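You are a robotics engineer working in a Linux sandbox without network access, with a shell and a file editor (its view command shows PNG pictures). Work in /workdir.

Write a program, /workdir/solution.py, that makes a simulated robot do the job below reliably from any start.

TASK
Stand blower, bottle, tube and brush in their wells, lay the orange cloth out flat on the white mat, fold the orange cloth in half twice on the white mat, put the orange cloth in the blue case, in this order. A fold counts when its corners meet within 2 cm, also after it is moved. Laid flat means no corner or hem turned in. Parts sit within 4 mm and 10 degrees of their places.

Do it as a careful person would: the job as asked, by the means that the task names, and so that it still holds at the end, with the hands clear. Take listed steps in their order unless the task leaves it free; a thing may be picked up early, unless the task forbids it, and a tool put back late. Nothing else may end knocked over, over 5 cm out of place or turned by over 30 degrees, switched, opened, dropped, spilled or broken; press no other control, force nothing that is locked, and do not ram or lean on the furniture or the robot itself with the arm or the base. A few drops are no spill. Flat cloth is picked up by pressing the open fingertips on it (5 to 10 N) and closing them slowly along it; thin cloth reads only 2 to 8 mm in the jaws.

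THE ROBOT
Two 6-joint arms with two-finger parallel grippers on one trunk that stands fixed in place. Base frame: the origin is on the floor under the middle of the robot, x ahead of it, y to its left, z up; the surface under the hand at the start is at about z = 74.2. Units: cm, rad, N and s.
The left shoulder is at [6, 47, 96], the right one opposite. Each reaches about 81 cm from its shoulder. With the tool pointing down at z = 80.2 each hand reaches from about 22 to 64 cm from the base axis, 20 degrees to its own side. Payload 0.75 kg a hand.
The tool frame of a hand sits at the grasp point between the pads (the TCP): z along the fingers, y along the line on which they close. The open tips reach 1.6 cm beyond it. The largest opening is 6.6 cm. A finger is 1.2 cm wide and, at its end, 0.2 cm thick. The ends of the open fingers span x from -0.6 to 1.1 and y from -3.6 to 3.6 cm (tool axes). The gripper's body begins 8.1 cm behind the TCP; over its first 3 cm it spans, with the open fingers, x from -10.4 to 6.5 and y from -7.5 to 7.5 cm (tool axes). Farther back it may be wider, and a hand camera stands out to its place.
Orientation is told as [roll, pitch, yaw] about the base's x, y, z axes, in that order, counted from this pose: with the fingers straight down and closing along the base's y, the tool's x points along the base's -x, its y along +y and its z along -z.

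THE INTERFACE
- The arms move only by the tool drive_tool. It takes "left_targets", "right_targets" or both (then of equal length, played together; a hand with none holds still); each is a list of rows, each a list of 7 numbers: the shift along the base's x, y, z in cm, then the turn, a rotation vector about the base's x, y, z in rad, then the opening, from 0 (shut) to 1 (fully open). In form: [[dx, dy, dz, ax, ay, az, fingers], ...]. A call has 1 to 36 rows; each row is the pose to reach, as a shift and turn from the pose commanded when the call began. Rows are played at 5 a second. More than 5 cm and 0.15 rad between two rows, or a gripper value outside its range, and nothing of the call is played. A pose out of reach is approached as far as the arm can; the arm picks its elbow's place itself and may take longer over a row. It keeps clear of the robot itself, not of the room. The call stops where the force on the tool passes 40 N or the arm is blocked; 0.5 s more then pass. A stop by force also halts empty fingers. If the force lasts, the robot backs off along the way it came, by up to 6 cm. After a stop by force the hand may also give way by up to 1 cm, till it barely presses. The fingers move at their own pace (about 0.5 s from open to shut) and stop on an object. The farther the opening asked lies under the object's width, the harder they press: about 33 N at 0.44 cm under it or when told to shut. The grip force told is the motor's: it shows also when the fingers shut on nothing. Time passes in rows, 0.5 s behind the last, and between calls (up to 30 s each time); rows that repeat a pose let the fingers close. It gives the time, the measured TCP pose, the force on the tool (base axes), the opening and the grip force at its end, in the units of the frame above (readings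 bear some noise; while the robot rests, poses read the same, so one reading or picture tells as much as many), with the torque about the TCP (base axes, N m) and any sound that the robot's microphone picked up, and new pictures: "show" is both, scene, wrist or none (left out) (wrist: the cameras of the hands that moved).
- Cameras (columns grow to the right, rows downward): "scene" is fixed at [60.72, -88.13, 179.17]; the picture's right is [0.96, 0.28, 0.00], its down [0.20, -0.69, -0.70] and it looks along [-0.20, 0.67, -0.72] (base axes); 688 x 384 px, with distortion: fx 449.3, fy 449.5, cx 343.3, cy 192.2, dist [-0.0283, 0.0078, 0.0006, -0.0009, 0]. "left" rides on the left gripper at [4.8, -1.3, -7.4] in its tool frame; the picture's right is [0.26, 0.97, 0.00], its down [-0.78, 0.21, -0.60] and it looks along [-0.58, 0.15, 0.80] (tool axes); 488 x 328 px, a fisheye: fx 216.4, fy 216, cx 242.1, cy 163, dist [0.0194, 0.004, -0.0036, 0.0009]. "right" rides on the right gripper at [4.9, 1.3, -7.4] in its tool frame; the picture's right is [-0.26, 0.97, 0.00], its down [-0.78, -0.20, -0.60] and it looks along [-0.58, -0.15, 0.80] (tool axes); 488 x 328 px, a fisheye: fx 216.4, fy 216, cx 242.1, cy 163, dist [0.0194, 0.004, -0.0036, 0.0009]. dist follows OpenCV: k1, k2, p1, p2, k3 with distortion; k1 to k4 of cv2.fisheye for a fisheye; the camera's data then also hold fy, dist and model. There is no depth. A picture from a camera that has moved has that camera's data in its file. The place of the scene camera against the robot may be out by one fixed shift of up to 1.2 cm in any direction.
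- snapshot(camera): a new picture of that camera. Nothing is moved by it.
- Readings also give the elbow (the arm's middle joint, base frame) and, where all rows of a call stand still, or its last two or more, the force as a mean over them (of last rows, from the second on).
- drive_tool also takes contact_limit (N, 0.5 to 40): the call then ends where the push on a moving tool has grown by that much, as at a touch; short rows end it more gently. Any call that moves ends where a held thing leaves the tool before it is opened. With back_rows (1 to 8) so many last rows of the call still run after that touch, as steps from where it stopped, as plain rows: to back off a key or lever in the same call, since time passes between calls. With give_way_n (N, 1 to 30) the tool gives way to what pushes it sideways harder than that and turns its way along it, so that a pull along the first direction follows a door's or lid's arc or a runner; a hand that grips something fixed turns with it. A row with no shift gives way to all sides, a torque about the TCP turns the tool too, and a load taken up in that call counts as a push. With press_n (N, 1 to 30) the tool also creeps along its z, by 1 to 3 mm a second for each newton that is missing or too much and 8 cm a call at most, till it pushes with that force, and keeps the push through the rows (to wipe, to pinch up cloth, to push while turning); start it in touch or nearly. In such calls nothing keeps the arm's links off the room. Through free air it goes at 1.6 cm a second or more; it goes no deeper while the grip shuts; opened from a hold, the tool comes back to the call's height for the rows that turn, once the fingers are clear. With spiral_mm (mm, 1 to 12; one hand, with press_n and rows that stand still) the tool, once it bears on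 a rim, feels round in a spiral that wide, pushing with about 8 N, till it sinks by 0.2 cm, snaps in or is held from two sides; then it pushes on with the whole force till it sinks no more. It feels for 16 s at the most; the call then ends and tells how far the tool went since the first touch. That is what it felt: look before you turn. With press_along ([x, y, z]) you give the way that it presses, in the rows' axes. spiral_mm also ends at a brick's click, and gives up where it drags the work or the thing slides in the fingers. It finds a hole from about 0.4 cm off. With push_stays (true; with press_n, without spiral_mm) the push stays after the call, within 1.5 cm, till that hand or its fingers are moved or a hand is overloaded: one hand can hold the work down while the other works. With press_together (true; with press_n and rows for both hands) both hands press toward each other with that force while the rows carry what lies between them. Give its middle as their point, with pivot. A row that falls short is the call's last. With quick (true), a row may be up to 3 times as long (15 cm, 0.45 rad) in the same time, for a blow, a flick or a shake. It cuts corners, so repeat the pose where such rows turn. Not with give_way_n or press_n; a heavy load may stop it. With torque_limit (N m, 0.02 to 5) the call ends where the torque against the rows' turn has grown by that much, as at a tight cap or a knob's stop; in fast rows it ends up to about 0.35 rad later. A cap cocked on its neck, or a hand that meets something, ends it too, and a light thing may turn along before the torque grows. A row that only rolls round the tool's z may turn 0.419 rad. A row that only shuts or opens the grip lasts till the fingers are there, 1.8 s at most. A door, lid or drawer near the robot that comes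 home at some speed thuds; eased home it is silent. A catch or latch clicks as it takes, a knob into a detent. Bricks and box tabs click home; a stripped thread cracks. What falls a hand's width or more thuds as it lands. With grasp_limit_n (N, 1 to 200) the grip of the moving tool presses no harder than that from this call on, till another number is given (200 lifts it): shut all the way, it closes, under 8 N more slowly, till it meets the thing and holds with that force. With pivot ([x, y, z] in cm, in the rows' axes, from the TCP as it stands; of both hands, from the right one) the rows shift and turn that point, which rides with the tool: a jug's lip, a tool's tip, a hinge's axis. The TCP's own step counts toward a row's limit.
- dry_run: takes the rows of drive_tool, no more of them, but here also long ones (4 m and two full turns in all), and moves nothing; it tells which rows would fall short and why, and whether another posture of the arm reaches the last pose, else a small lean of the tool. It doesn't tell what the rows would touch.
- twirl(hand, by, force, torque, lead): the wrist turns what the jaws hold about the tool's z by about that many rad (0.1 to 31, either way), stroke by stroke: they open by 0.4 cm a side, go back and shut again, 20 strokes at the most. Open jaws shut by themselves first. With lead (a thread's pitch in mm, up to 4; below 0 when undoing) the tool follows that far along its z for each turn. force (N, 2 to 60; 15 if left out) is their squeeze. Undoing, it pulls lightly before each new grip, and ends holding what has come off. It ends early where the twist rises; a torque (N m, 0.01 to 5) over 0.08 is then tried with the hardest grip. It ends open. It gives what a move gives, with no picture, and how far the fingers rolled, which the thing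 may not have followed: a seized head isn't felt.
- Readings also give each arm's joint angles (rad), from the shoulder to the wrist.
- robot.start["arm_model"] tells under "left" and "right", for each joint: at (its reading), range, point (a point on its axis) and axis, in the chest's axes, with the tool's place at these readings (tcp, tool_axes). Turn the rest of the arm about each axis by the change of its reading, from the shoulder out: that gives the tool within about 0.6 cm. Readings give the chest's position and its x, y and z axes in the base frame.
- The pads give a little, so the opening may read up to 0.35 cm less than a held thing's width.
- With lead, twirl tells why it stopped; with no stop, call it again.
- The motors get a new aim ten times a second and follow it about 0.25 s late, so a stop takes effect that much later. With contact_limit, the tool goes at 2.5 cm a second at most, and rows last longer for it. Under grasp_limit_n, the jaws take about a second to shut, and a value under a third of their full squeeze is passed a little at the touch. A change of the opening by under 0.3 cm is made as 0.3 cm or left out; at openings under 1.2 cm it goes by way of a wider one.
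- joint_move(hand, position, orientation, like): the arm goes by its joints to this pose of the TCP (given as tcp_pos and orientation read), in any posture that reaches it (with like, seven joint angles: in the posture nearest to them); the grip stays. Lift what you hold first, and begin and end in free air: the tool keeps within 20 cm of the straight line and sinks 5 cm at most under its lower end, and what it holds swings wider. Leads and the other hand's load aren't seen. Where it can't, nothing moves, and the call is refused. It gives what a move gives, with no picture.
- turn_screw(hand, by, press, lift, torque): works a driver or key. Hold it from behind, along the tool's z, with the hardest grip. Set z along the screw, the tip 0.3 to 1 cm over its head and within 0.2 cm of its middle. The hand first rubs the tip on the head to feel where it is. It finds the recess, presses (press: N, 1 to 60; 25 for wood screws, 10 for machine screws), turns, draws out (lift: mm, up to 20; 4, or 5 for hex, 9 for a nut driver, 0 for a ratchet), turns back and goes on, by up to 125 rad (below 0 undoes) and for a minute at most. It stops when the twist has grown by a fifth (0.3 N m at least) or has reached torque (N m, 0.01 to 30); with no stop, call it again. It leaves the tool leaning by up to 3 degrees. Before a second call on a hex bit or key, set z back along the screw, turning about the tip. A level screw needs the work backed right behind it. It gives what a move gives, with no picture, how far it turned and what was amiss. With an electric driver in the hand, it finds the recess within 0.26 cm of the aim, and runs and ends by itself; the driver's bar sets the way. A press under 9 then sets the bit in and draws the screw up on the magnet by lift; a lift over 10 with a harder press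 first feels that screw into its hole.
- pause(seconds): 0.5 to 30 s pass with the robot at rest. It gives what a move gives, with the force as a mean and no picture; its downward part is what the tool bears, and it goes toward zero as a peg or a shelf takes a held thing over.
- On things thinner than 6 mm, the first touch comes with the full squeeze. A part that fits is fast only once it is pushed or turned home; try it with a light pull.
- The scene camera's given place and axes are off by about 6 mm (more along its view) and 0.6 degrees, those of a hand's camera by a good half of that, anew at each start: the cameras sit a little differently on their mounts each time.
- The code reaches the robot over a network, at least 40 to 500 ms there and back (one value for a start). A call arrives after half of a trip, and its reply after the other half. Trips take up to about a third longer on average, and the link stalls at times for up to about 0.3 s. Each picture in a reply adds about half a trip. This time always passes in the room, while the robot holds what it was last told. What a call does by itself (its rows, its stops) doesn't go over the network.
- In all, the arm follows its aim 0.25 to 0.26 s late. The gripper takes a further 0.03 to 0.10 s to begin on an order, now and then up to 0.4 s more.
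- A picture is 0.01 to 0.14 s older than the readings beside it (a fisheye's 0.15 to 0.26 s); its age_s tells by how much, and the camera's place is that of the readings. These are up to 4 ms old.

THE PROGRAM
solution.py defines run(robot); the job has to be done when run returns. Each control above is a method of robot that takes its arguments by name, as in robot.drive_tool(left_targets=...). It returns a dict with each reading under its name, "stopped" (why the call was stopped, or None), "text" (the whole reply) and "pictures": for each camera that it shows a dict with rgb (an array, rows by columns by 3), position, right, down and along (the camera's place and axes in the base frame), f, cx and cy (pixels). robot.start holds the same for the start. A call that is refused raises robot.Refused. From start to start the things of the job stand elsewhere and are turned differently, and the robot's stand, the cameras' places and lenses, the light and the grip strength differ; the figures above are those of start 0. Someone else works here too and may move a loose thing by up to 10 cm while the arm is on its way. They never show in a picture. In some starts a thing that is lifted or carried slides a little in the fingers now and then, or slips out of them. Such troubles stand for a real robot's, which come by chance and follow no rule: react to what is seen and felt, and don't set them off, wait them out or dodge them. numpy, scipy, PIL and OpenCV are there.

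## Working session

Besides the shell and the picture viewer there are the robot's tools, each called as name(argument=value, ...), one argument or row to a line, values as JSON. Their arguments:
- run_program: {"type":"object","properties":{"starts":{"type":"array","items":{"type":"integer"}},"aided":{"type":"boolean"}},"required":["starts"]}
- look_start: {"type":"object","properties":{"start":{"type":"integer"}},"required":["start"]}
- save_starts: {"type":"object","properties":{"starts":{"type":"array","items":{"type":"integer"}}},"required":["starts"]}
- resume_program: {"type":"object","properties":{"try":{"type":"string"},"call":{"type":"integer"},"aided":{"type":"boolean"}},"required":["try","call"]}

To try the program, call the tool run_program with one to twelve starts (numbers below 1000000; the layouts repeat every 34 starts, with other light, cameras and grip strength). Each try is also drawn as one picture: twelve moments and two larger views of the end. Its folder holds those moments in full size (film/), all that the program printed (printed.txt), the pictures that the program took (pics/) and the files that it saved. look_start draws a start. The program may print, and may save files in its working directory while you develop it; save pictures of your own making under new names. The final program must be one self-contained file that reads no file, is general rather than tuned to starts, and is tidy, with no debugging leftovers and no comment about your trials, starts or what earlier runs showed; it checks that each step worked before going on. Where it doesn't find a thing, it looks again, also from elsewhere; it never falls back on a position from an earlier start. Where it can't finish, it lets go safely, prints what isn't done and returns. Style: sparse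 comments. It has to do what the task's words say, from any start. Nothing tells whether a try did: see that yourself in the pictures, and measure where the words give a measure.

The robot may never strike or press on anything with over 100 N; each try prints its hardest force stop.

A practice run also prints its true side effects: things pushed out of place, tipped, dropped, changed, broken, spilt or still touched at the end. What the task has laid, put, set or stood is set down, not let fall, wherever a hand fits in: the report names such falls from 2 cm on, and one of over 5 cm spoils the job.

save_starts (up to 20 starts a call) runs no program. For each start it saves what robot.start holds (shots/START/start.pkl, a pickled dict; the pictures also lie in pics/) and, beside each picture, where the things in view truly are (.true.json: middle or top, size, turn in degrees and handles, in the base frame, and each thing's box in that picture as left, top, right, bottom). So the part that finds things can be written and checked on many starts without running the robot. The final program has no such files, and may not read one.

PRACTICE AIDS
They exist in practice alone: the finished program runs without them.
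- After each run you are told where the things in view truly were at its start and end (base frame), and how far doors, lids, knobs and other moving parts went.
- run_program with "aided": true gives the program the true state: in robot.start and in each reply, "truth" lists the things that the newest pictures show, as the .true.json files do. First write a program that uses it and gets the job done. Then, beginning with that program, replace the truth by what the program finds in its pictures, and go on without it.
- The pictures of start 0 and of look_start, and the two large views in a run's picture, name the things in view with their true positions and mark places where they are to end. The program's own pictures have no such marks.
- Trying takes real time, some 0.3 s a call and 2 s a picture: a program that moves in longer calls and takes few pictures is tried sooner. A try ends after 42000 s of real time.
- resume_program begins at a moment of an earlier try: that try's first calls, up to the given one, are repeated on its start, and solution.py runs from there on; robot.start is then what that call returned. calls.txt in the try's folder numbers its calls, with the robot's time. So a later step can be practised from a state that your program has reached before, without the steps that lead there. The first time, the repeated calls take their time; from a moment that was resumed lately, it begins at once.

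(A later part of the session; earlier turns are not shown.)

```bash
cd /workdir && python3 - <<'E'
import re
s=open('src/c_things.py').read()
s=s.replace('''    def __init__(self, x, y, yaw):
        self.place, self.yaw = np.array([x, y, yaw]), yaw
        self.centre, self.R = np.array([x, y, 0.0]), rot(UP * yaw)
''','''    def __init__(self, x, y, yaw, rise=0.0):
        self.place, self.yaw = np.array([x, y, yaw, rise]), yaw
        self.centre, self.R = np.array([x, y, rise]), rot(UP * yaw)
''')
s=s.replace('''                moved = Case(*start.place + x * [1, 1, 0.05])
                return np.r_[((view.project(moved.centre + points @ moved.R.T) - pixels) * normal).sum(1)[seen], x * [0.3, 0.3, 3 if wells else 0.3]]

            fit = optimize.least_squares(misses, np.zeros(3), loss="cauchy", f_scale=reach / 4)
            case = Case(*case.place + fit.x * [1, 1, 0.05])
        seen[seen] = np.abs(fit.fun[:-3]) < 0.6''','''                moved = Case(*start.place + x * [1, 1, 0.05, 1])
                return np.r_[((view.project(moved.centre + points @ moved.R.T) - pixels) * normal).sum(1)[seen],
                             x[:3] * [0.3, 0.3, 3 if wells else 0.3], 3 * moved.centre[2]]

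            fit = optimize.least_squares(misses, np.zeros(4), loss="cauchy", f_scale=reach / 4)
            case = Case(*case.place + fit.x * [1, 1, 0.05, 1])
        seen[seen] = np.abs(fit.fun[:-4]) < 0.6''')
open('src/c_things.py','w').write(s)
E
./build.sh full.py; cat > t13.py <<'E'
from lib import *
import sys
for d in sys.argv[1:]:
    S=load('runs/'+d+'/shots'); L=open('runs/'+d+'/log.txt').read()
    pl=[float(x) for x in L.split('  case [')[1].split(']')[0].split()]
    case=Case(*pl); print(d,pl); n=0
    for v in S:
        p,R=v.tool
        if norm((p-case.point(14.6,0,0))[:2])<14 and v.t<520 and p[2]>81.5:
            free=[k for k in Case.WELLS if not any(k in t['name'] and norm((np.array(t['centre'])-case.point(*Case.WELLS[k][:2],79))*[1,1,.5])<1.5 for t in v.truth)]
            if not free: continue
            sh,c=case.matched(v,free); print('  ',v.t,p,v.opening,free[0],round(sh,2),c.place); n+=1
            if n>9: break
E
python3 t13.py 116_start76 116_start72 116_start73 116_start75 116_start79 116_start70
```

```text
116_start76 [42.27, -32.47, 0.0]
   33.0 [ 50.01 -23.51  99.01] 6.6 blower 0.15 [ 42.98 -31.74   0.04  -1.63]
   50.8 [ 54.96 -35.24  89.7 ] 6.6 blower 1.0 [ 42.22 -32.45   0.     0.2 ]
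   125.9 [ 57.87 -23.6   84.02] 3.56 blower 1.0 [ 42.3  -32.45   0.     0.3 ]
   128.8 [ 57.66 -23.79  91.3 ] 3.56 blower 1.0 [ 42.45 -32.42   0.01   0.29]
   131.6 [ 57.72 -23.91  84.39] 3.56 blower 1.0 [ 42.28 -32.47   0.     0.32]
   133.6 [ 58.16 -24.16  83.36] 3.56 blower 1.0 [ 42.28 -32.47   0.01   0.31]
   136.4 [ 58.11 -24.35  90.71] 3.56 blower 1.0 [ 42.43 -32.43   0.01   0.3 ]
   138.9 [ 58.14 -24.22  84.23] 3.56 blower 1.0 [ 42.26 -32.49   0.     0.28]
   140.9 [ 58.17 -23.89  83.8 ] 3.56 blower 1.0 [ 42.28 -32.5    0.     0.34]
   143.6 [ 57.94 -23.93  90.39] 3.56 blower 1.0 [ 42.44 -32.41   0.     0.3 ]
116_start72 [36.68, -27.76, 0.0]
   31.4 [ 40.89 -27.42 101.15] 6.6 blower 0.35 [ 38.58 -26.51   0.04  -4.7 ]
   33.5 [ 47.04 -18.51  99.  ] 6.6 blower 0.22 [ 36.63 -27.9   -0.03  -0.45]
   51.2 [ 50.33 -30.46  89.55] 6.6 blower 1.0 [ 36.66 -27.76   0.     0.08]
   125.5 [ 52.28 -18.73  84.18] 3.67 blower 1.0 [ 36.71 -27.81   0.01   0.07]
   150.3 [ 48.95 -20.79  87.7 ] 4.39 blower 0.15 [ 37.17 -29.15   0.14   0.06]
   153.3 [ 49.98 -29.9   90.04] 6.6 blower 0.15 [ 36.59 -28.78   0.09   0.17]
   156.4 [ 50.73 -23.1   92.95] 6.6 blower 0.2 [ 36.98 -27.85   0.04  -1.33]
   160.4 [ 48.31 -21.09  92.84] 6.6 blower 0.15 [ 36.8  -27.96   0.04  -0.05]
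   178.4 [ 49.51 -23.78  87.41] 6.6 blower 0.15 [ 36.48 -28.48   0.03   0.69]
   189.3 [ 50.72 -23.21  93.05] 6.6 blower 0.18 [ 36.97 -27.89   0.04  -1.23]
116_start73 [42.86, -32.54, 0.0]
   31.7 [ 50.16 -23.44  99.18] 6.59 blower 0.15 [ 42.44 -32.22  -0.    -0.13]
   49.4 [ 55.56 -32.66  90.01] 6.59 blower 1.0 [ 42.88 -32.56   0.    -0.07]
   126.3 [ 58.69 -23.8   84.14] 3.44 blower 1.0 [ 42.9  -32.53   0.    -0.02]
   141.9 [ 54.94 -25.63  88.48] 6.57 bottle 1.0 [ 42.9  -32.54   0.    -0.02]
   215.9 [ 58.11 -29.7   88.79] 3.33 bottle 1.0 [ 42.88 -32.53   0.    -0.07]
   230.9 [ 55.67 -32.79  88.09] 6.59 tube 1.0 [ 42.87 -32.51   0.    -0.06]
   300.4 [ 57.87 -34.81  93.33] 2.41 tube 1.0 [ 42.85 -32.48   0.    -0.07]
   318.3 [ 57.54 -37.02  81.91] 2.38 tube 1.0 [ 42.91 -32.47   0.    -0.14]
   320.1 [ 57.75 -36.14  81.69] 2.39 brush 1.0 [ 42.88 -32.51   0.01  -0.02]
   321.8 [ 57.44 -36.23  83.74] 2.39 tube 1.0 [ 42.94 -32.34  -0.    -0.05]
116_start75 [41.13, -32.59, -0.0]
   30.1 [ 42.72 -31.08 101.24] 6.59 blower 0.3 [ 42.14 -32.33  -0.02  -0.12]
   32.0 [ 49.66 -22.82  98.91] 6.59 blower 0.35 [ 41.42 -32.48   0.02  -0.01]
   48.7 [ 53.75 -35.75  89.73] 6.59 blower 1.0 [ 41.21 -32.62   0.    -0.26]
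   120.6 [ 56.95 -23.67  84.06] 3.48 blower 0.98 [ 41.2 -32.6   0.   -0.1]
   135.7 [ 53.36 -25.37  88.53] 6.59 bottle 1.0 [ 41.26 -32.62   0.    -0.17]
   209.4 [ 56.39 -29.53  90.51] 3.32 bottle 0.95 [ 41.19 -32.55   0.    -0.18]
   217.3 [ 55.87 -30.48  82.17] 3.32 tube 1.0 [ 41.4  -32.49   0.    -0.28]
   225.3 [ 53.59 -33.02  88.34] 6.59 tube 0.98 [ 41.38 -32.61   0.    -0.3 ]
   294.4 [ 56.27 -34.88  93.27] 2.4 tube 1.0 [ 41.23 -32.57   0.    -0.16]
   318.6 [ 56.11 -35.68  84.6 ] 2.4 tube 1.0 [ 41.43 -32.5   -0.    -0.31]
116_start79 [29.44, -28.54, -0.03]
   31.7 [ 39.52 -25.12 100.93] 6.59 blower 0.35 [ 30.34 -26.56  -0.09  -0.07]
   33.6 [ 45.16 -15.6   99.19] 6.59 blower 0.12 [ 30.32 -28.06   0.02  -0.  ]
   49.4 [ 44.18 -31.34  89.68] 6.59 blower 1.0 [ 29.47 -28.53  -0.03  -0.16]
   120.8 [ 45.34 -20.07  84.17] 3.51 blower 1.0 [ 29.49 -28.6   -0.03  -0.06]
   137.0 [ 41.99 -22.49  88.57] 6.59 blower 1.0 [ 29.5  -28.57  -0.03  -0.11]
   207.9 [ 44.63 -26.43  88.85] 3.31 blower 1.0 [ 29.47 -28.54  -0.03  -0.1 ]
   223.2 [ 42.57 -29.39  87.9 ] 6.59 blower 1.0 [ 29.51 -28.49  -0.04  -0.12]
   297.7 [ 44.48 -31.69  93.76] 2.42 blower 1.0 [ 29.51 -28.55  -0.03  -0.21]
   306.1 [ 43.96 -32.5   81.68] 2.42 blower 1.0 [ 29.34 -28.63  -0.03   0.  ]
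   314.5 [ 42.65 -35.33  86.31] 6.59 blower 1.0 [ 29.45 -28.47  -0.04   0.08]
116_start70 [43.03, -32.66, 0.0]
   31.7 [ 50.23 -23.62  99.01] 6.6 blower 0.2 [ 42.72 -32.74   0.04  -0.  ]
   49.1 [ 54.3  -33.84  89.9 ] 6.6 blower 1.0 [ 43.02 -32.65   0.     0.06]
   120.5 [ 58.62 -23.94  84.2 ] 3.48 blower 1.0 [ 43.08 -32.63   0.     0.03]
   136.4 [ 55.   -25.51  88.35] 6.58 bottle 1.0 [ 43.04 -32.65   0.     0.01]
   211.7 [ 58.12 -29.62  90.4 ] 3.33 bottle 1.0 [ 43.05 -32.65   0.     0.01]
   219.6 [ 57.93 -30.55  81.6 ] 3.33 tube 1.0 [ 43.   -32.67   0.     0.03]
   227.8 [ 56.09 -33.11  87.84] 6.6 tube 1.0 [ 43.01 -32.65   0.     0.01]
   298.6 [ 58.15 -34.77  93.51] 2.38 tube 1.0 [ 43.02 -32.67   0.     0.02]
   307.2 [ 57.87 -35.82  81.57] 2.38 brush 1.0 [ 42.9  -32.77   0.01   0.11]
   315.2 [ 56.57 -38.4   86.2 ] 6.58 brush 1.0 [ 42.97 -32.66   0.     0.05]
```

```bash
cd /workdir && python3 - <<'E'
import glob,re,numpy as np
res={}
for f in glob.glob('runs/116_*/log.txt')+glob.glob('runs/072_*/log.txt')+glob.glob('runs/029_*/log.txt'):
    L=open(f).read().splitlines(); name=None
    for i,l in enumerate(L):
        m=re.match(r'(\w+) (way|left)',l)
        if m: name=m.group(1)
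        if l.startswith('  held') and 'T[' in l:
            sh=[float(x) for x in l.split('[')[1].split(']')[0].split()]
            best=int(l.split(']')[1].split()[0])
            kind='in' if L[i-1].startswith('  in ') or 'spiral' in L[i-1] else 'home' if L[i+1].startswith('  home') else 'air'
            res.setdefault((name,kind),[]).append((sh[best],int(l.split()[-1])))
for k in sorted(res): print(k,len(res[k]),sorted(res[k])[:12])
E
```

```text
('blower', 'air') 209 [(0.04, 91), (0.06, 91), (0.27, 1), (0.32, 2), (0.33, 1), (0.33, 1), (0.33, 3), (0.34, 1), (0.34, 1), (0.34, 1), (0.34, 2), (0.35, 3)]
('blower', 'home') 24 [(0.02, 32), (0.17, 1), (0.19, 0), (0.2, 0), (0.2, 2), (0.26, 1), (0.27, 0), (0.27, 1), (0.28, 0), (0.28, 2), (0.29, 0), (0.29, 1)]
('blower', 'in') 31 [(0.22, 13), (0.23, 1), (0.24, 3), (0.26, 1), (0.28, 1), (0.29, 0), (0.29, 2), (0.3, 0), (0.3, 1), (0.3, 1), (0.3, 1), (0.3, 3)]
('bottle', 'air') 127 [(0.01, 36), (0.01, 57), (0.03, 0), (0.31, 1), (0.31, 1), (0.32, 1), (0.33, 1), (0.34, 22), (0.34, 90), (0.35, 2), (0.36, 2), (0.38, 1)]
('bottle', 'home') 21 [(0.37, 2), (0.4, 2), (0.48, 1), (0.49, 1), (0.49, 2), (0.54, 1), (0.57, 3), (0.6, 1), (0.6, 1), (0.6, 1), (0.6, 3), (0.66, 0)]
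('bottle', 'in') 29 [(0.27, 4), (0.39, 2), (0.41, 2), (0.43, 4), (0.45, 2), (0.46, 5), (0.47, 1), (0.47, 1), (0.55, 0), (0.58, 1), (0.58, 2), (0.6, 2)]
('brush', 'air') 144 [(0.04, 42), (0.04, 42), (0.05, 36), (0.05, 39), (0.06, 40), (0.06, 40), (0.06, 42), (0.06, 42), (0.07, 37), (0.07, 39), (0.19, 16), (0.21, 3)]
('brush', 'home') 25 [(0.04, 37), (0.07, 39), (0.08, 40), (0.08, 42), (0.09, 42), (0.19, 2), (0.2, 14), (0.24, 2), (0.25, 2), (0.27, 2), (0.28, 4), (0.33, 0)]
('brush', 'in') 40 [(0.03, 37), (0.06, 36), (0.06, 40), (0.08, 39), (0.09, 42), (0.18, 15), (0.18, 16), (0.21, 4), (0.21, 6), (0.22, 4), (0.24, 2), (0.26, 2)]
('tube', 'air') 127 [(0.25, 3), (0.27, 2), (0.27, 3), (0.29, 1), (0.29, 1), (0.31, 2), (0.33, 1), (0.34, 2), (0.35, 2), (0.36, 2), (0.37, 2), (0.37, 2)]
('tube', 'home') 25 [(0.31, 1), (0.31, 3), (0.4, 1), (0.43, 1), (0.44, 0), (0.46, 3), (0.48, 2), (0.5, 0), (0.5, 3), (0.5, 7), (0.52, 10), (0.54, 0)]
('tube', 'in') 34 [(0.29, 0), (0.29, 21), (0.3, 2), (0.39, 9), (0.39, 17), (0.44, 1), (0.49, 1), (0.49, 2), (0.5, 1), (0.51, 1), (0.51, 2), (0.52, 0)]
```

```bash
cd /workdir && cat > t14.py <<'E'
from lib import *
import sys
items={i.name:i for i in kit()}
for d in sys.argv[1:]:
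    S=load('runs/'+d+'/shots'); print(d); n=0
    for v in S:
        p,R=v.tool
        for t in v.truth:
            it=next((items[k] for k in items if k in t['name'] and 'well' not in t['name']),None)
            if it and 'centre' in t and norm(np.array(t['centre'])-p)<4 and v.opening<it.width+.1 and v.opening>1 and (t['tilt']>9 or (n:=n+1)%6==0):
                tilt=np.arccos(-R[2,2]); axis=rot(R[:,1]*0)@UP; pad=p+R@PAD; foot=pad-it.hold*axis; zero=np.zeros(3)
                squash = np.eye(3) - np.outer(R[:, 1], R[:, 1]) * np.clip(1 - (v.opening + 0.36) / it.width, 0, 0.3)
                out=[]; t0=time.time()
                for turn in [(0,0),(0,.3),(0,-.3),(0,.65),(0,-.65),(.25,0),(-.25,0),(.5,0),(-.5,0)]:
                    Q=rot(R[:,:2]@turn); a=Q@axis
                    fr=np.array([np.r_[.8*a,zero],np.r_[.04*R[:,1],zero],np.r_[.15*np.cross(a,R[:,1]),zero],np.r_[zero,.08*R[:,1]],np.r_[zero,.08*np.cross(a,R[:,1])]])
                    sh,f,a=it.match([v],pad+Q@(foot-pad),a,fr,(16,8,3,1.5),squash)
                    out.append((round(float(sh[0]),2),int(np.degrees(np.arccos(min(1,unit(a)[2]))))))
                print(' ',v.t,it.name,t['tilt'],out,round(time.time()-t0,1))
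E
python3 t14.py 116_start72 116_start76 116_start99 072_start38 072_start42 2>&1 | cut -c1-170
```

```text
116_start72
  132.6 blower 13 [(0.37, 6), (0.22, 7), (0.42, 8), (0.16, 21), (0.13, 32), (0.37, 15), (0.4, 8), (0.15, 17), (0.34, 10)] 2.2
  134.6 blower 32 [(0.14, 10), (0.15, 18), (0.16, 19), (0.16, 15), (0.35, 39), (0.15, 16), (0.11, 3), (0.18, 26), (0.11, 21)] 2.4
  150.3 blower 56 [(0.09, 8), (0.15, 17), (0.14, 32), (0.18, 20), (0.09, 26), (0.14, 20), (0.12, 15), (0.15, 27), (0.11, 33)] 2.0
116_start76
  131.6 blower 1 [(0.61, 0), (0.62, 0), (0.3, 4), (0.23, 29), (0.17, 38), (0.25, 15), (0.26, 3), (0.23, 12), (0.12, 36)] 1.7
  146.0 blower 1 [(0.62, 0), (0.6, 0), (0.27, 4), (0.22, 31), (0.2, 38), (0.21, 10), (0.21, 4), (0.17, 15), (0.15, 30)] 1.7
  160.5 blower 1 [(0.56, 0), (0.59, 0), (0.27, 4), (0.25, 20), (0.18, 36), (0.24, 10), (0.22, 3), (0.18, 17), (0.11, 24)] 1.7
  218.3 blower 1 [(0.6, 0), (0.61, 0), (0.18, 6), (0.22, 25), (0.23, 34), (0.25, 14), (0.25, 2), (0.2, 18), (0.1, 35)] 1.7
  233.6 blower 1 [(0.6, 0), (0.59, 0), (0.25, 5), (0.25, 20), (0.19, 36), (0.29, 4), (0.31, 3), (0.26, 14), (0.1, 24)] 1.7
  249.0 blower 1 [(0.57, 1), (0.6, 1), (0.27, 2), (0.24, 20), (0.16, 37), (0.26, 14), (0.29, 2), (0.24, 16), (0.1, 23)] 1.6
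  267.1 blower 0 [(0.69, 0), (0.69, 0), (0.21, 7), (0.69, 0), (0.12, 45), (0.51, 0), (0.16, 6), (0.25, 17), (0.16, 11)] 1.7
  323.9 blower 1 [(0.64, 1), (0.67, 1), (0.29, 1), (0.24, 27), (0.13, 39), (0.45, 0), (0.6, 1), (0.23, 15), (0.19, 12)] 1.6
  338.2 blower 1 [(0.64, 1), (0.68, 1), (0.27, 3), (0.26, 28), (0.12, 35), (0.37, 1), (0.61, 1), (0.23, 14), (0.15, 14)] 1.6
  353.0 blower 0 [(0.64, 0), (0.66, 0), (0.27, 3), (0.47, 2), (0.21, 34), (0.42, 0), (0.61, 1), (0.21, 14), (0.18, 16)] 1.6
  411.9 blower 1 [(0.6, 0), (0.59, 0), (0.3, 4), (0.2, 17), (0.15, 38), (0.38, 1), (0.62, 0), (0.21, 9), (0.12, 29)] 1.6
  426.2 blower 1 [(0.56, 0), (0.59, 0), (0.3, 3), (0.22, 30), (0.18, 37), (0.32, 3), (0.53, 0), (0.18, 15), (0.09, 26)] 1.6
  440.6 blower 0 [(0.57, 0), (0.57, 0), (0.27, 2), (0.21, 18), (0.17, 39), (0.33, 5), (0.37, 1), (0.2, 8), (0.09, 24)] 1.7
  499.1 blower 0 [(0.58, 0), (0.61, 0), (0.29, 3), (0.22, 20), (0.18, 39), (0.42, 0), (0.52, 0), (0.2, 16), (0.11, 24)] 1.7
  524.2 blower 18 [(0.34, 6), (0.36, 1), (0.79, 15), (0.11, 33), (0.17, 38), (0.32, 13), (0.28, 8), (0.33, 24), (0.28, 13)] 1.7
116_start99
  130.0 blower 1 [(0.33, 5), (0.32, 5), (0.31, 17), (0.18, 21), (0.25, 41), (0.39, 18), (0.17, 14), (0.33, 22), (0.13, 21)] 2.4
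  226.9 bottle 2 [(0.67, 1), (0.67, 1), (0.6, 1), (0.1, 51), (0.12, 39), (0.39, 5), (0.21, 9), (0.07, 29), (0.15, 16)] 1.4
  311.9 tube 1 [(0.63, 1), (0.59, 4), (0.42, 5), (0.1, 27), (0.35, 37), (0.64, 5), (0.32, 15), (0.2, 40), (0.13, 20)] 0.8
  402.9 brush 16 [(0.37, 18), (0.2, 10), (0.48, 15), (0.19, 13), (0.51, 38), (0.13, 13), (0.19, 20), (0.13, 28), (0.13, 27)] 0.7
  404.6 brush 16 [(0.41, 13), (0.21, 16), (0.5, 13), (0.15, 66), (0.15, 36), (0.21, 32), (0.18, 22), (0.22, 30), (0.15, 21)] 0.7
  406.3 brush 16 [(0.24, 4), (0.18, 9), (0.48, 15), (0.13, 28), (0.26, 37), (0.23, 10), (0.14, 25), (0.18, 32), (0.13, 29)] 0.7
  424.0 brush 37 [(0.11, 7), (0.09, 10), (0.17, 16), (0.09, 35), (0.29, 39), (0.13, 14), (0.16, 53), (0.11, 30), (0.12, 23)] 0.7
  425.9 brush 37 [(0.13, 7), (0.15, 23), (0.21, 21), (0.1, 22), (0.43, 37), (0.19, 20), (0.1, 41), (0.09, 38), (0.16, 27)] 0.7
  427.6 brush 37 [(0.09, 27), (0.13, 28), (0.13, 27), (0.07, 30), (0.53, 36), (0.12, 14), (0.16, 22), (0.08, 26), (0.16, 27)] 0.7
  429.2 brush 36 [(0.15, 17), (0.08, 20), (0.28, 21), (0.1, 29), (0.65, 38), (0.18, 12), (0.17, 41), (0.1, 26), (0.13, 34)] 0.7
  435.8 brush 36 [(0.14, 12), (0.09, 18), (0.24, 20), (0.12, 33), (0.42, 46), (0.19, 13), (0.14, 30), (0.15, 34), (0.18, 23)] 0.7
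  437.5 brush 39 [(0.11, 5), (0.1, 21), (0.16, 9), (0.08, 23), (0.46, 37), (0.12, 8), (0.15, 35), (0.17, 32), (0.16, 36)] 0.7
  439.2 brush 39 [(0.11, 9), (0.13, 21), (0.28, 21), (0.11, 23), (0.61, 39), (0.15, 19), (0.2, 39), (0.15, 33), (0.13, 39)] 0.7
  440.9 brush 39 [(0.09, 9), (0.1, 12), (0.24, 20), (0.12, 31), (0.6, 38), (0.17, 11), (0.15, 25), (0.12, 29), (0.19, 23)] 0.7
  447.5 brush 39 [(0.14, 2), (0.15, 23), (0.15, 12), (0.12, 22), (0.62, 39), (0.12, 8), (0.15, 21), (0.18, 38), (0.15, 24)] 0.7
  449.1 brush 40 [(0.11, 2), (0.14, 20), (0.18, 22), (0.06, 23), (0.63, 40), (0.15, 10), (0.14, 21), (0.19, 36), (0.16, 34)] 0.8
  451.0 brush 40 [(0.23, 20), (0.25, 19), (0.19, 25), (0.16, 24), (0.55, 40), (0.15, 15), (0.1, 20), (0.11, 32), (0.14, 39)] 0.7
  452.7 brush 40 [(0.15, 18), (0.11, 7), (0.26, 19), (0.09, 33), (0.58, 39), (0.1, 14), (0.18, 25), (0.11, 40), (0.18, 25)] 0.7
  459.3 brush 40 [(0.11, 4), (0.15, 17), (0.16, 14), (0.13, 22), (0.64, 40), (0.11, 26), (0.14, 18), (0.21, 37), (0.12, 25)] 0.7
  460.7 brush 42 [(0.14, 10), (0.14, 19), (0.22, 26), (0.15, 19), (0.57, 41), (0.17, 17), (0.1, 20), (0.15, 28), (0.17, 36)] 0.7
  462.6 brush 42 [(0.18, 14), (0.07, 28), (0.18, 30), (0.19, 22), (0.63, 42), (0.14, 18), (0.19, 25), (0.17, 32), (0.14, 36)] 0.7
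  464.2 brush 42 [(0.15, 8), (0.11, 6), (0.19, 26), (0.12, 29), (0.57, 42), (0.17, 15), (0.15, 36), (0.12, 34), (0.16, 26)] 0.7
  470.9 brush 42 [(0.16, 5), (0.15, 22), (0.28, 26), (0.11, 21), (0.52, 42), (0.12, 15), (0.15, 23), (0.14, 30), (0.19, 35)] 0.7
  472.5 brush 42 [(0.14, 4), (0.17, 19), (0.23, 25), (0.19, 50), (0.59, 42), (0.16, 14), (0.17, 26), (0.14, 28), (0.09, 32)] 0.6
  475.1 brush 42 [(0.2, 9), (0.08, 16), (0.25, 20), (0.13, 35), (0.58, 42), (0.14, 10), (0.17, 24), (0.17, 28), (0.13, 26)] 0.6
  480.9 brush 42 [(0.35, 25), (0.19, 19), (0.28, 24), (0.11, 51), (0.62, 41), (0.19, 28), (0.09, 36), (0.03, 26), (0.12, 22)] 0.6
  549.8 brush 89 [(0.33, 13), (0.15, 30), (0.53, 25), (0.13, 7), (0.21, 43), (0.19, 13), (0.11, 27), (0.1, 23), (0.25, 13)] 0.8
  601.6 brush 89 [(0.35, 5), (0.2, 13), (0.24, 42), (0.29, 85), (0.26, 59), (0.47, 2), (0.32, 10), (0.14, 26), (0.27, 27)] 0.7
  609.2 brush 22 [(0.28, 12), (0.31, 17), (0.5, 24), (0.23, 46), (0.46, 26), (0.7, 19), (0.11, 32), (0.7, 20), (0.18, 22)] 0.7
  652.9 brush 0 [(0.68, 1), (0.27, 16), (0.36, 13), (0.22, 40), (0.21, 40), (0.28, 5), (0.25, 11), (0.08, 30), (0.18, 23)] 0.7
072_start38
  152.3 blower 1 [(0.33, 3), (0.29, 12), (0.41, 14), (0.28, 14), (0.23, 40), (0.32, 15), (0.28, 11), (0.35, 26), (0.33, 11)] 1.7
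  251.1 bottle 1 [(0.69, 0), (0.6, 0), (0.36, 21), (0.12, 27), (0.15, 41), (0.64, 0), (0.41, 3), (0.15, 34), (0.15, 18)] 1.4
  349.7 tube 3 [(0.73, 2), (0.48, 0), (0.65, 1), (0.21, 37), (0.3, 38), (0.45, 7), (0.77, 2), (0.04, 31), (0.19, 25)] 0.8
  366.7 tube 21 [(0.49, 14), (0.47, 14), (0.29, 2), (0.38, 31), (0.56, 42), (0.42, 8), (0.13, 27), (0.07, 49), (0.12, 26)] 0.9
  369.2 tube 10 [(0.58, 3), (0.65, 6), (0.39, 3), (0.21, 40), (0.62, 39), (0.52, 6), (0.38, 2), (0.07, 30), (0.12, 29)] 0.9
  404.7 tube 1 [(0.37, 3), (0.38, 3), (0.35, 2), (0.26, 48), (0.25, 49), (0.49, 6), (0.13, 22), (0.16, 25), (0.14, 19)] 0.9
  493.7 brush 1 [(0.47, 1), (0.68, 1), (0.35, 13), (0.22, 24), (0.33, 32), (0.39, 1), (0.12, 17), (0.09, 87), (0.1, 29)] 0.7
  557.1 brush 3 [(0.45, 5), (0.28, 17), (0.36, 6), (0.33, 15), (0.58, 38), (0.21, 15), (0.23, 4), (0.11, 36), (0.14, 29)] 0.7
072_start42
  165.7 blower 2 [(0.29, 0), (0.27, 7), (0.3, 20), (0.22, 9), (0.17, 33), (0.15, 13), (0.23, 9), (0.29, 23), (0.17, 15)] 1.7
  275.1 bottle 1 [(0.72, 1), (0.67, 0), (0.67, 0), (0.08, 49), (0.39, 40), (0.3, 7), (0.66, 0), (0.08, 26), (0.09, 19)] 1.4
  379.2 tube 1 [(0.67, 0), (0.62, 0), (0.64, 0), (0.15, 23), (0.2, 39), (0.59, 7), (0.33, 14), (0.08, 32), (0.12, 17)] 0.8
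  505.1 brush 3 [(0.52, 2), (0.25, 10), (0.28, 14), (0.23, 32), (0.25, 41), (0.21, 14), (0.3, 5), (0.1, 35), (0.14, 31)] 0.7
  554.2 brush 1 [(0.38, 2), (0.54, 1), (0.34, 13), (0.23, 33), (0.51, 37), (0.14, 40), (0.21, 5), (0.13, 25), (0.15, 32)] 0.7
  578.2 brush 15 [(0.26, 7), (0.29, 30), (0.5, 11), (0.37, 37), (0.19, 47), (0.46, 6), (0.16, 28), (0.12, 34), (0.11, 25)] 0.7
  580.6 brush 14 [(0.27, 5), (0.25, 25), (0.45, 13), (0.33, 35), (0.52, 40), (0.48, 6), (0.2, 17), (0.11, 34), (0.11, 27)] 0.7
```

```bash
cd /workdir && python3 - <<'E'
s=open('src/c_things.py').read()
s=s.replace('''        self.mark = parts[0][0], np.mean([h for h, _ in parts[0][1]])
''','''        self.mark, self.mark_heights = parts[0][0], np.array(parts[0][1])[:, 0]
''')
s=s.replace('''        colour, height = self.mark
        rise =''','''        height = self.mark_heights.mean()
        rise =''')
s=s.replace("np.argwhere(like[..., colour] > 0.6)","np.argwhere(like[..., self.mark] > 0.6)")
s=s.replace('''    def find(self, views, mat, ground, fallen=False):''','''    def is_marked(self, view, foot, axis):
        """Whether most of the mark shows about where it should."""
        points = foot + np.outer(np.linspace(*self.mark_heights[[0, -1]], 9), axis)
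        beside = np.outer(np.linspace(-0.35, 0.35, 8), unit(np.cross(axis, foot - view.p)))
        like = likeness(sample(view.colours(), view.project(points[:, None] + beside)))[..., self.mark].max(1)
        return np.sum(like > 0.5) > np.sum(like < 0.5)

    def find(self, views, mat, ground, fallen=False):''')
open('src/c_things.py','w').write(s)
E
./build.sh full.py; cat > t14.py <<'E'
from lib import *
import sys
items={i.name:i for i in kit()}; res={}
for d in glob.glob('runs/116_*')+glob.glob('runs/072_*'):
    S=load(d+'/shots')
    for v in S:
        p,R=v.tool
        for t in v.truth:
            it=next((items[k] for k in items if k in t['name'] and 'well' not in t['name']),None)
            if it and 'centre' in t and norm(np.array(t['centre'])-p)<4 and v.opening<it.width+.1 and v.opening>1:
                axis=UP; pad=p+R@PAD; foot=pad-it.hold*axis
                points = foot + np.outer(np.linspace(*it.mark_heights[[0, -1]], 9), axis)
                beside = np.outer(np.linspace(-0.35, 0.35, 8), unit(np.cross(axis, foot - v.p)))
                like = likeness(sample(v.colours(), v.project(points[:, None] + beside)))[..., it.mark].max(1)
                res.setdefault((it.name,t['tilt']>7),[]).append((int(np.sum(like>.5)-np.sum(like<.5)),t['tilt']))
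for k in sorted(res): print(k,len(res[k]),sorted(res[k])[:25] if not k[1] else sorted(res[k]))
E
python3 t14.py
```

```text
('blower', False) 222 [(2, 0), (3, 2), (4, 0), (4, 2), (5, 0), (5, 1), (6, 0), (6, 0), (6, 1), (6, 1), (6, 1), (6, 1), (6, 2), (6, 2), (6, 3), (6, 3), (7, 0), (7, 0), (7, 0), (7, 0), (7, 0), (7, 0), (7, 0), (7, 0), (7, 1)]
('blower', True) 4 [(-9, 32), (-9, 56), (-7, 13), (-2, 18)]
('bottle', False) 137 [(-9, 0), (-9, 0), (-9, 0), (-9, 0), (-9, 0), (-9, 0), (-9, 0), (-9, 0), (-9, 0), (-9, 0), (-9, 0), (-9, 0), (-9, 0), (-9, 0), (-9, 0), (-9, 0), (-9, 0), (-9, 0), (-9, 0), (-9, 0), (-9, 0), (-9, 0), (-9, 0), (-9, 0), (-9, 0)]
('bottle', True) 5 [(-5, 57), (-3, 36), (7, 89), (7, 90), (9, 22)]
('brush', False) 146 [(3, 1), (3, 1), (3, 1), (3, 4), (3, 4), (5, 0), (5, 0), (5, 0), (5, 0), (5, 0), (5, 0), (5, 0), (5, 0), (5, 0), (5, 0), (5, 0), (5, 0), (5, 1), (5, 1), (5, 1), (5, 1), (5, 1), (5, 1), (5, 1), (5, 1)]
('brush', True) 30 [(-9, 36), (-9, 36), (-9, 37), (-9, 37), (-9, 37), (-9, 39), (-9, 39), (-9, 39), (-9, 39), (-9, 40), (-9, 40), (-9, 40), (-9, 40), (-9, 42), (-9, 42), (-9, 42), (-9, 42), (-7, 42), (-7, 42), (-7, 42), (-1, 16), (-1, 16), (-1, 16), (1, 89), (3, 10), (3, 10), (3, 22), (9, 14), (9, 15), (9, 89)]
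('tube', False) 149 [(1, 0), (1, 1), (1, 1), (1, 1), (1, 2), (1, 2), (3, 0), (3, 0), (3, 0), (3, 0), (3, 0), (3, 0), (3, 0), (3, 0), (3, 0), (3, 0), (3, 0), (3, 0), (3, 0), (3, 0), (3, 0), (3, 0), (3, 0), (3, 0), (3, 1)]
('tube', True) 7 [(-1, 17), (5, 8), (7, 9), (9, 10), (9, 10), (9, 10), (9, 21)]
```

```bash
cd /workdir && python3 - <<'E'
s=open('src/c_things.py').read()
s=s.replace('''        points = foot + np.outer(np.linspace(*self.mark_heights[[0, -1]], 9), axis)
        beside = np.outer(np.linspace(-0.35, 0.35, 8), unit(np.cross(axis, foot - view.p)))
        like = likeness(sample(view.colours(), view.project(points[:, None] + beside)))[..., self.mark].max(1)
''','''        h, side = np.linspace(*self.mark_heights[[0, -1]], 9), unit(np.cross(axis, foot - view.p))
        front = foot + np.outer(h, axis) + np.outer(self.radius(h), np.cross(axis, side))
        strips = front[:, None] + np.outer(np.linspace(-0.35, 0.35, 8), side)
        like = likeness(sample(view.colours(), view.project(strips)))[..., self.mark].max(1)
''')
s=s.replace("(6.6, 0.8)])], 3.4, 8),","(6.6, 0.8)])], 3.7, 8),")
s=s.replace('''    FLOOR, FOAM, RIM = 74.4, 76.63, 77.0
''','''    FLOOR, FOAM, RIM = 74.4, 76.63, 77.0
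    DEPTH = FOAM - FLOOR
''')
open('src/c_things.py','w').write(s)

s=open('src/d_items.py').read()
s=s.replace('''        self.held = self.holder = None

    # -- looking''','''        self.held = self.holder = None
        self.askew = False

    # -- looking''')
s=s.replace('''            self.held = (fits[best][1] - p) @ R, fits[best][2] @ R
        return view
''','''            self.held = (fits[best][1] - p) @ R, fits[best][2] @ R
        self.askew = fits[best][0][0] <= 0.35 and not item.is_marked(view, foot, axis)
        if self.askew: log("  ASKEW")  #D
        return view
''')
old=s[s.index("    def insert(self, item):"):s.index("    def in_well(self, item):")]
new='''    def press_home(self, item, yaw):
        """Lowers the held item into its well, but never the fingertips, which could not open there."""
        arm, rim = self.right, self.case.well(item) + Case.DEPTH * UP

        def depth():
            return rim[2] - self.foot_in(arm.pose)[2]

        def sink(goal, step, force):
            p, R = self.holding_pose(rim, yaw)
            spare = (p + R @ TIP - rim)[2] - 0.5 * abs(R[2, 0]) - 0.35
            return self.go(arm, (p - min(goal, spare) * UP, R), step=step, contact_limit=force)

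        self.lower(arm, self.holding_pose(rim, yaw), (2.0, 1.2))
        self.inspect(arm, item)
        self.lower(arm, self.holding_pose(rim, yaw), (0.7, 0.35))
        log("  over", self.foot_in(arm.pose) - rim, tr(self, item, self.foot_in(arm.pose)), arm.force)  #D
        sink(1.1, 0.3, 9)
        log("  in", self.foot_in(arm.pose) - rim, arm.force)  #D
        if depth() < 0.6:
            self.call("drive_tool", right_targets=[[0.0] * 7] * 3, press_n=6, press_along=[0, 0, -1], spiral_mm=4)
            log("  spiral", self.reading["stopped"], self.foot_in(arm.pose) - rim, arm.force, self.reading["t"])  #D
        self.inspect(arm, item)
        if 0.6 < depth() < Case.DEPTH - 0.25 and not self.askew:
            sink(Case.DEPTH + 0.1, 0.5, 10)
            self.inspect(arm, item)
        log("  home", self.foot_in(arm.pose) - self.case.well(item), arm.force, tr(self, item, self.case.well(item)))  #D
        return depth() > Case.DEPTH - 0.9 and not self.askew

    def insert(self, item):
        """Stands the held item in its well; gives whether it went in."""
        arm = self.right
        for _ in range(6):
            well = self.case.well(item)
            way = self.approach(arm, item, well, [np.arctan2(-self.held[1][0], -self.held[1][2])], item.width + 0.9)
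            if not way:
                break
            yaw = way[0]
            self.carry(arm, item, self.holding_pose(well + heading(yaw), yaw), Case.RIM + 3)
            if not self.see_case(self.inspect(arm, item)):
                self.go(arm, (arm.pose[0] + 8 * UP, arm.pose[1]), rest=2)
                self.see_case(self.inspect(arm, item))
            elif norm(self.case.well(item) - well) < 1.0 and not self.askew and self.press_home(item, yaw):
                item.foot, item.axis = self.case.well(item), UP
                self.let_go(arm, item, item.width + 0.9)
                return True
            if self.askew:
                break
        self.put_back(arm, item)
        return False

'''
s=s.replace(old,new)
open('src/d_items.py','w').write(s)
E
./build.sh full.py; python3 - <<'E'
s=open('t14.py').read()
a=s.index("                points = foot"); b=s.index("for k in sorted")
s=s[:a]+"                res.setdefault((it.name,t['tilt']>7),[]).append((int(it.is_marked(v,foot,axis)),t['tilt']))\n"+s[b:].replace(':25',':8')
open('t14.py','w').write(s)
E
python3 t14.py
```

```text
('blower', False) 222 [(1, 0), (1, 0), (1, 0), (1, 0), (1, 0), (1, 0), (1, 0), (1, 0)]
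('blower', True) 4 [(0, 13), (0, 18), (0, 32), (0, 56)]
('bottle', False) 137 [(0, 0), (0, 4), (0, 4), (0, 5), (0, 5), (1, 0), (1, 0), (1, 0)]
('bottle', True) 5 [(0, 57), (0, 89), (0, 90), (1, 22), (1, 36)]
('brush', False) 146 [(1, 0), (1, 0), (1, 0), (1, 0), (1, 0), (1, 0), (1, 0), (1, 0)]
('brush', True) 30 [(0, 16), (0, 16), (0, 16), (0, 36), (0, 36), (0, 37), (0, 37), (0, 37), (0, 39), (0, 39), (0, 39), (0, 39), (0, 40), (0, 40), (0, 40), (0, 40), (0, 42), (0, 42), (0, 42), (0, 42), (0, 42), (0, 42), (0, 42), (0, 89), (1, 10), (1, 10), (1, 14), (1, 15), (1, 22), (1, 89)]
('tube', False) 149 [(1, 0), (1, 0), (1, 0), (1, 0), (1, 0), (1, 0), (1, 0), (1, 0)]
('tube', True) 7 [(0, 17), (1, 8), (1, 9), (1, 10), (1, 10), (1, 10), (1, 21)]
```

```bash
cd /workdir && for s in 69 77 87 86 74 75 99 79; do echo "=== $s"; awk '/^CALL/{f=1} f' runs/116_start$s/log.txt | awk '/^SEEN/{a=$0} /true mid/{t=$0} /^STEP smooth/{print a; print t} /stroke/{print} /^LOST/{print} /^STEP/{printf "%s ", $2}' | sed 's/\[(0.0.*\]//' | cut -c1-210 | head -n 28; done
```

```text
=== 69
spread_once spread_once SEEN 2 542.8 area 808 True (0.95, 76.0) 0:0.01 1:0.85*1 2:0.65*2
   true mid [36.2   1.46] 0:(12.7 -15.1 1.8) 1:(14.7 13.4 0.1) 2:(-14.5 14.2 0.1) 3:(-12.9 -12.4 1.4) pairs [28.62 29.21 26.78 25.75 40.09 37.8 ] [] top 76.0
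smooth   stroke 1 0 3.44 False
=== 77
spread_once spread_once LOST Lost('the cloth did not come between the fingers') 
spread_once spread_once SEEN 4 672.0 area 810 True (0.96, 76.3) 0:0.71*2 1:0.26*3 2:0.85*0 3:0.85*1
   true mid [51.69  2.75] 0:(14.0 14.9 0.1) 1:(-14.9 13.1 0.4) 2:(-13.0 -16.0 0.1) 3:(14.0 -12.1 0.1) pairs [28.96 29.16 27.38 27.   41.03 38.42] [] top 76.3
smooth   stroke 1 2 1.29 False
=== 87
spread_once spread_once SEEN 2 473.8 area 797 True (0.95, 76.4) 0:0.83*2 1:0.82*3 2:0.48*0 3:0.57*1
   true mid [45.77  5.3 ] 0:(13.4 15.6 0.1) 1:(-15.1 13.6 0.1) 2:(-12.9 -15.7 0.6) 3:(14.4 -13.5 0.1) pairs [28.57 29.49 27.39 29.22 40.96 40.13] [] top 76.4
smooth   stroke 1 2 2.11 True
   stroked mid [46.37  5.52] 0:(13.4 13.7 0.1) 1:(-15.9 13.4 0.1) 2:(-13.5 -16.0 0.6) 3:(15.8 -11.2 0.1) pairs [29.3  29.5  29.69 25.02 40.07 40.13]  top 75.7
   stroked mid [46.22  4.6 ] 0:(14.2 14.3 0.1) 1:(-14.6 14.3 0.1) 2:(-14.5 -15.0 0.6) 3:(14.9 -13.5 0.3) pairs [28.8  29.3  29.44 27.91 41.09 40.54]  top 75.6
  stroke 0 3 1.17 True
   stroked mid [46.44  5.32] 0:(14.2 14.1 0.1) 1:(-14.4 14.3 0.1) 2:(-14.6 -14.8 0.8) 3:(14.9 -13.7 0.1) pairs [28.6  29.11 29.53 27.81 40.81 40.53]  top 75.4
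   stroked mid [46.37  4.75] 0:(13.9 14.6 0.2) 1:(-14.6 14.0 0.1) 2:(-14.2 -15.4 0.1) 3:(15.1 -13.2 0.1) pairs [28.51 29.4  29.38 27.83 41.1  40.27]  top 75.3
  stroke 1 0 2.34 False
=== 86
spread_once spread_once spread_once spread_once spread_once SEEN 5 747.1 area 786 True (0.92, 76.5) 0:0.87*2 1:0.77*3 2:0.82*0 3:0.72*1
   true mid [39.5  10.25] 0:(13.6 15.5 0.9) 1:(-14.3 13.5 0.1) 2:(-13.0 -15.9 0.1) 3:(13.6 -13.1 0.1) pairs [27.98 29.53 26.76 28.51 41.16 38.55] [] top 76.5
smooth   stroke 1 0 3.66 False
=== 74
spread_once spread_once spread_once spread_once spread_once spread_once SEEN 6 836.8 area 824 True (0.98, 75.5) 0:0.63*2 1:0.80*3 2:0.85*0 3:0.28
   true mid [45.1   0.69] 0:(14.9 14.5 0.6) 1:(-13.6 13.9 1.3) 2:(-14.8 -14.1 0.3) 3:(13.4 -14.4 0.1) pairs [28.61 28.04 28.2  28.94 41.23 39.2 ] [] top 75.5
smooth   stroke 1 2 1.86 True
   stroked mid [45.55  1.51] 0:(14.2 15.6 0.1) 1:(-14.2 13.0 1.3) 2:(-14.0 -14.5 0.3) 3:(14.0 -14.1 0.1) pairs [28.54 27.52 28.   29.7  41.25 39.13]  top 75.5
   stroked mid [45.73  0.51] 0:(15.3 14.4 0.5) 1:(-13.7 14.3 1.3) 2:(-14.6 -13.5 0.3) 3:(12.9 -15.2 0.6) pairs [29.01 27.83 27.55 29.7  40.9  39.73]  top 75.5
  stroke 1 0 1.37 True
   stroked mid [45.6   1.09] 0:(15.0 14.1 0.6) 1:(-13.6 13.7 1.3) 2:(-15.6 -13.4 0.0) 3:(14.0 -14.5 0.1) pairs [28.61 27.2  29.62 28.62 41.15 39.48]  top 75.5
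   stroked mid [46.2   0.99] 0:(14.4 14.2 0.6) 1:(-14.2 13.8 1.3) 2:(-15.1 -14.6 0.3) 3:(14.8 -13.5 0.2) pairs [28.61 28.43 29.82 27.7  41.23 39.77]  top 75.5
LOST OutOfReach('the right hand cannot reach [ 56. -11.  77.]') k") else 1)
=== 75
spread_once spread_once spread_once spread_once LOST Lost('the cloth did not come between the fingers') 
spread_once LOST Lost('the cloth has slipped') 
spread_once spread_once spread_once spread_once spread_once SEEN 10 875.4 area 801 True (0.96, 76.3) 0:0.75*3 1:0.81*0 2:0.12 3:0.72*2
   true mid [46.42  0.42] 0:(14.6 -15.1 0.7) 1:(12.6 13.1 2.1) 2:(-13.0 15.6 0.1) 3:(-14.2 -13.6 0.8) pairs [28.41 25.89 29.13 28.94 41.35 37.92] [] top 76.3
smooth   stroke 1 2 1.12 True
   stroked mid [47.    1.12] 0:(15.1 -15.0 0.2) 1:(13.1 14.5 1.4) 2:(-13.6 14.8 0.1) 3:(-14.5 -14.3 0.9) pairs [29.59 26.73 29.12 29.61 41.3  39.97]  top 76.0
   stroked mid [47.07  0.1 ] 0:(14.0 -15.8 0.1) 1:(13.9 13.5 1.9) 2:(-13.2 15.7 0.1) 3:(-14.7 -13.3 0.8) pairs [29.36 27.25 29.05 28.82 41.62 39.21]  top 76.1
  stroke 1 0 1.45 True
   stroked mid [47.02  0.5 ] 0:(14.6 -14.8 1.1) 1:(13.3 13.5 1.8) 2:(-13.2 15.2 0.1) 3:(-14.5 -13.8 1.2) pairs [28.34 26.61 29.05 29.12 40.91 38.97]  top 76.0
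   stroked mid [47.25 -0.  ] 0:(15.1 -14.0 0.4) 1:(13.0 14.0 1.8) 2:(-14.4 14.7 0.1) 3:(-13.8 -14.6 0.8) pairs [28.11 27.46 29.31 28.91 41.16 39.21]  top 76.0
LOST OutOfReach('the right hand cannot reach [ 61. -13.  78.]') k") else 1)
=== 99
spread_once spread_once spread_once spread_once spread_once LOST Lost('the cloth is not where it was') 
spread_once spread_once spread_once spread_once LOST Lost('the cloth is not where it was') 
spread_once spread_once SEEN 11 1140.0 area 761 True (0.93, 77.0) 0:0.00 1:0.00 2:0.00 3:0.54*2 4:0.47 5:0.00 6:0.72*0
   true mid [46.14 -1.19] 0:(-12.7 16.1 0.7) 1:(-14.4 -12.6 0.6) 2:(12.8 -15.8 0.2) 3:(14.4 12.4 2.8) pairs [28.75 27.39 28.36 27.43 40.84 38.2 ] [] top 77.0
smooth   stroke 1 2 1.88 True
   stroked mid [46.34  0.01] 0:(-12.9 14.8 0.7) 1:(-14.6 -13.8 0.5) 2:(13.9 -14.8 0.1) 3:(13.7 13.9 2.5) pairs [28.65 28.52 28.8  26.68 39.93 39.65]  top 76.7
   stroked mid [46.41 -1.27] 0:(-11.8 15.6 0.6) 1:(-14.9 -12.6 0.5) 2:(12.1 -16.0 0.1) 3:(14.6 12.9 1.5) pairs [28.27 27.22 29.04 26.54 39.54 39.01]  top 76.3
  stroke 0 3 2.8 True
   stroked mid [46.81 -0.84] 0:(-11.8 15.6 0.8) 1:(-15.2 -12.9 0.8) 2:(12.9 -15.8 0.2) 3:(14.1 13.0 1.7) pairs [28.7  28.26 28.86 26.05 39.96 39.12]  top 75.9
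   stroked mid [46.74 -1.22] 0:(-11.7 15.4 1.3) 1:(-15.6 -13.4 0.9) 2:(13.1 -15.3 0.3) 3:(14.3 13.3 1.7) pairs [29.07 28.77 28.66 26.09 39.48 40.09]  top 75.9
  stroke 1 0 2.17 True
   stroked mid [46.81 -1.17] 0:(-12.8 15.7 0.9) 1:(-15.1 -12.9 0.8) 2:(13.3 -15.2 0.3) 3:(14.6 12.6 1.8) pairs [28.69 28.5  27.87 27.59 40.45 39.16]  top 76.0
   stroked mid [47.46 -1.64] 0:(-14.1 15.1 0.8) 1:(-14.5 -13.8 0.8) 2:(14.8 -14.4 0.6) 3:(14.0 13.0 1.7) pairs [28.9  29.31 27.43 28.19 41.3  39.13]  top 75.9
  stroke 3 2 1.79 True
LOST OutOfReach('the right hand cannot reach [ 60. -15.  92.]') k") else 1)
=== 79
spread_once spread_once spread_once spread_once spread_once spread_once SEEN 6 682.7 area 835 True (0.97, 75.7) 0:0.81*2 1:0.11 2:0.79*0 3:0.84*1
   true mid [33.76  4.91] 0:(15.0 14.4 0.1) 1:(-14.2 14.1 0.1) 2:(-14.1 -14.9 0.4) 3:(13.4 -13.7 1.5) pairs [29.2  29.   27.55 28.18 41.3  39.2 ] [] top 75.7
smooth   stroke 1 2 1.44 True
   stroked mid [33.91  5.43] 0:(14.6 15.3 0.0) 1:(-14.7 13.5 0.1) 2:(-13.8 -15.3 0.4) 3:(13.8 -13.5 1.8) pairs [29.36 28.82 27.69 28.87 41.75 39.3 ]  top 76.0
   stroked mid [34.21  4.53] 0:(15.0 15.0 0.1) 1:(-14.9 14.5 0.1) 2:(-14.3 -14.4 0.4) 3:(14.1 -15.1 0.2) pairs [29.9  28.91 28.41 30.11 41.51 41.44]  top 74.9
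first_fold second_fold stow LOST Lost('a layer has stayed on the mat') 
stow 
```

```bash
cd /workdir && sed -n 197,214p dev.py && cat > t15.py <<'E'
from lib import *
import sys
ims=[]
for a in sys.argv[1:]:
    r,i=a.split(':'); n=load(f'runs/{r}/note{int(i):02d}')
    for k in (0,1): ims.append(draw_note(n,k,395,20,label=a[9:]))
sheet(ims,'v/a.png',4)
E
python3 t15.py 116_start69:2 116_start77:4 116_start87:2 116_start86:5 116_start74:6 116_start75:10 116_start70:3 116_start73:4
```

```text
def note(c,o):
    t=truth(c,'cloth'); own=np.array(t['own_corners'])+getattr(c,'off',0) if t else None
    NOTES.append(dict(views=o.views,centre=o.centre,own=own,t=c.reading['t'],open=t and t['lies_open'],top=t and t['top_z'],mat=c.mat))
    dump(NOTES[-1],'note%02d'%(len(NOTES)-1))
    log('SEEN',len(NOTES)-1,c.reading['t'],'area',round(o.area),o.whole,t and (t['lies_open'],t['top_z']),
        ' '.join(f"{i}:{v.score:.2f}"+('*%d'%norm(own-v.point).argmin() if t and norm(own-v.point).min()<1.2 else '') for i,v in enumerate(o.vertices)))
def draw_note(n,k=0,size=420,half=27,o=None,label=''):
    o=o or Outline(n['views'],n['centre']); g=Grid(o.centre,half,2*half/size); v=o.views[k]
    im=np.nan_to_num(g.draw(v,v.rgb.astype(np.float32),MAT_Z+.1)).clip(0,255).astype(np.uint8)[::-1,::-1].copy()
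    px=lambda p: tuple(int(x) for x in (size-g.cell(p))[::-1])
    for p in o.points[::3]: cv2.circle(im,px(p),0,(0,0,255),-1)
    for i,x in enumerate(o.vertices):
        cv2.putText(im,f'{i}:{x.score:.1f}',tuple(np.add(px(x.point+2.2*x.outward),(-14,4)).tolist()),0,.42,(0,0,160),1)
    if n['own'] is not None:
        for i,p in enumerate(n['own']): cv2.circle(im,px(p),5,(0,255,255),1)
    cv2.putText(im,f"{label} {n['open']}",(4,16),0,.55,(255,0,255),2)
    return im
SNAPS=[]
```

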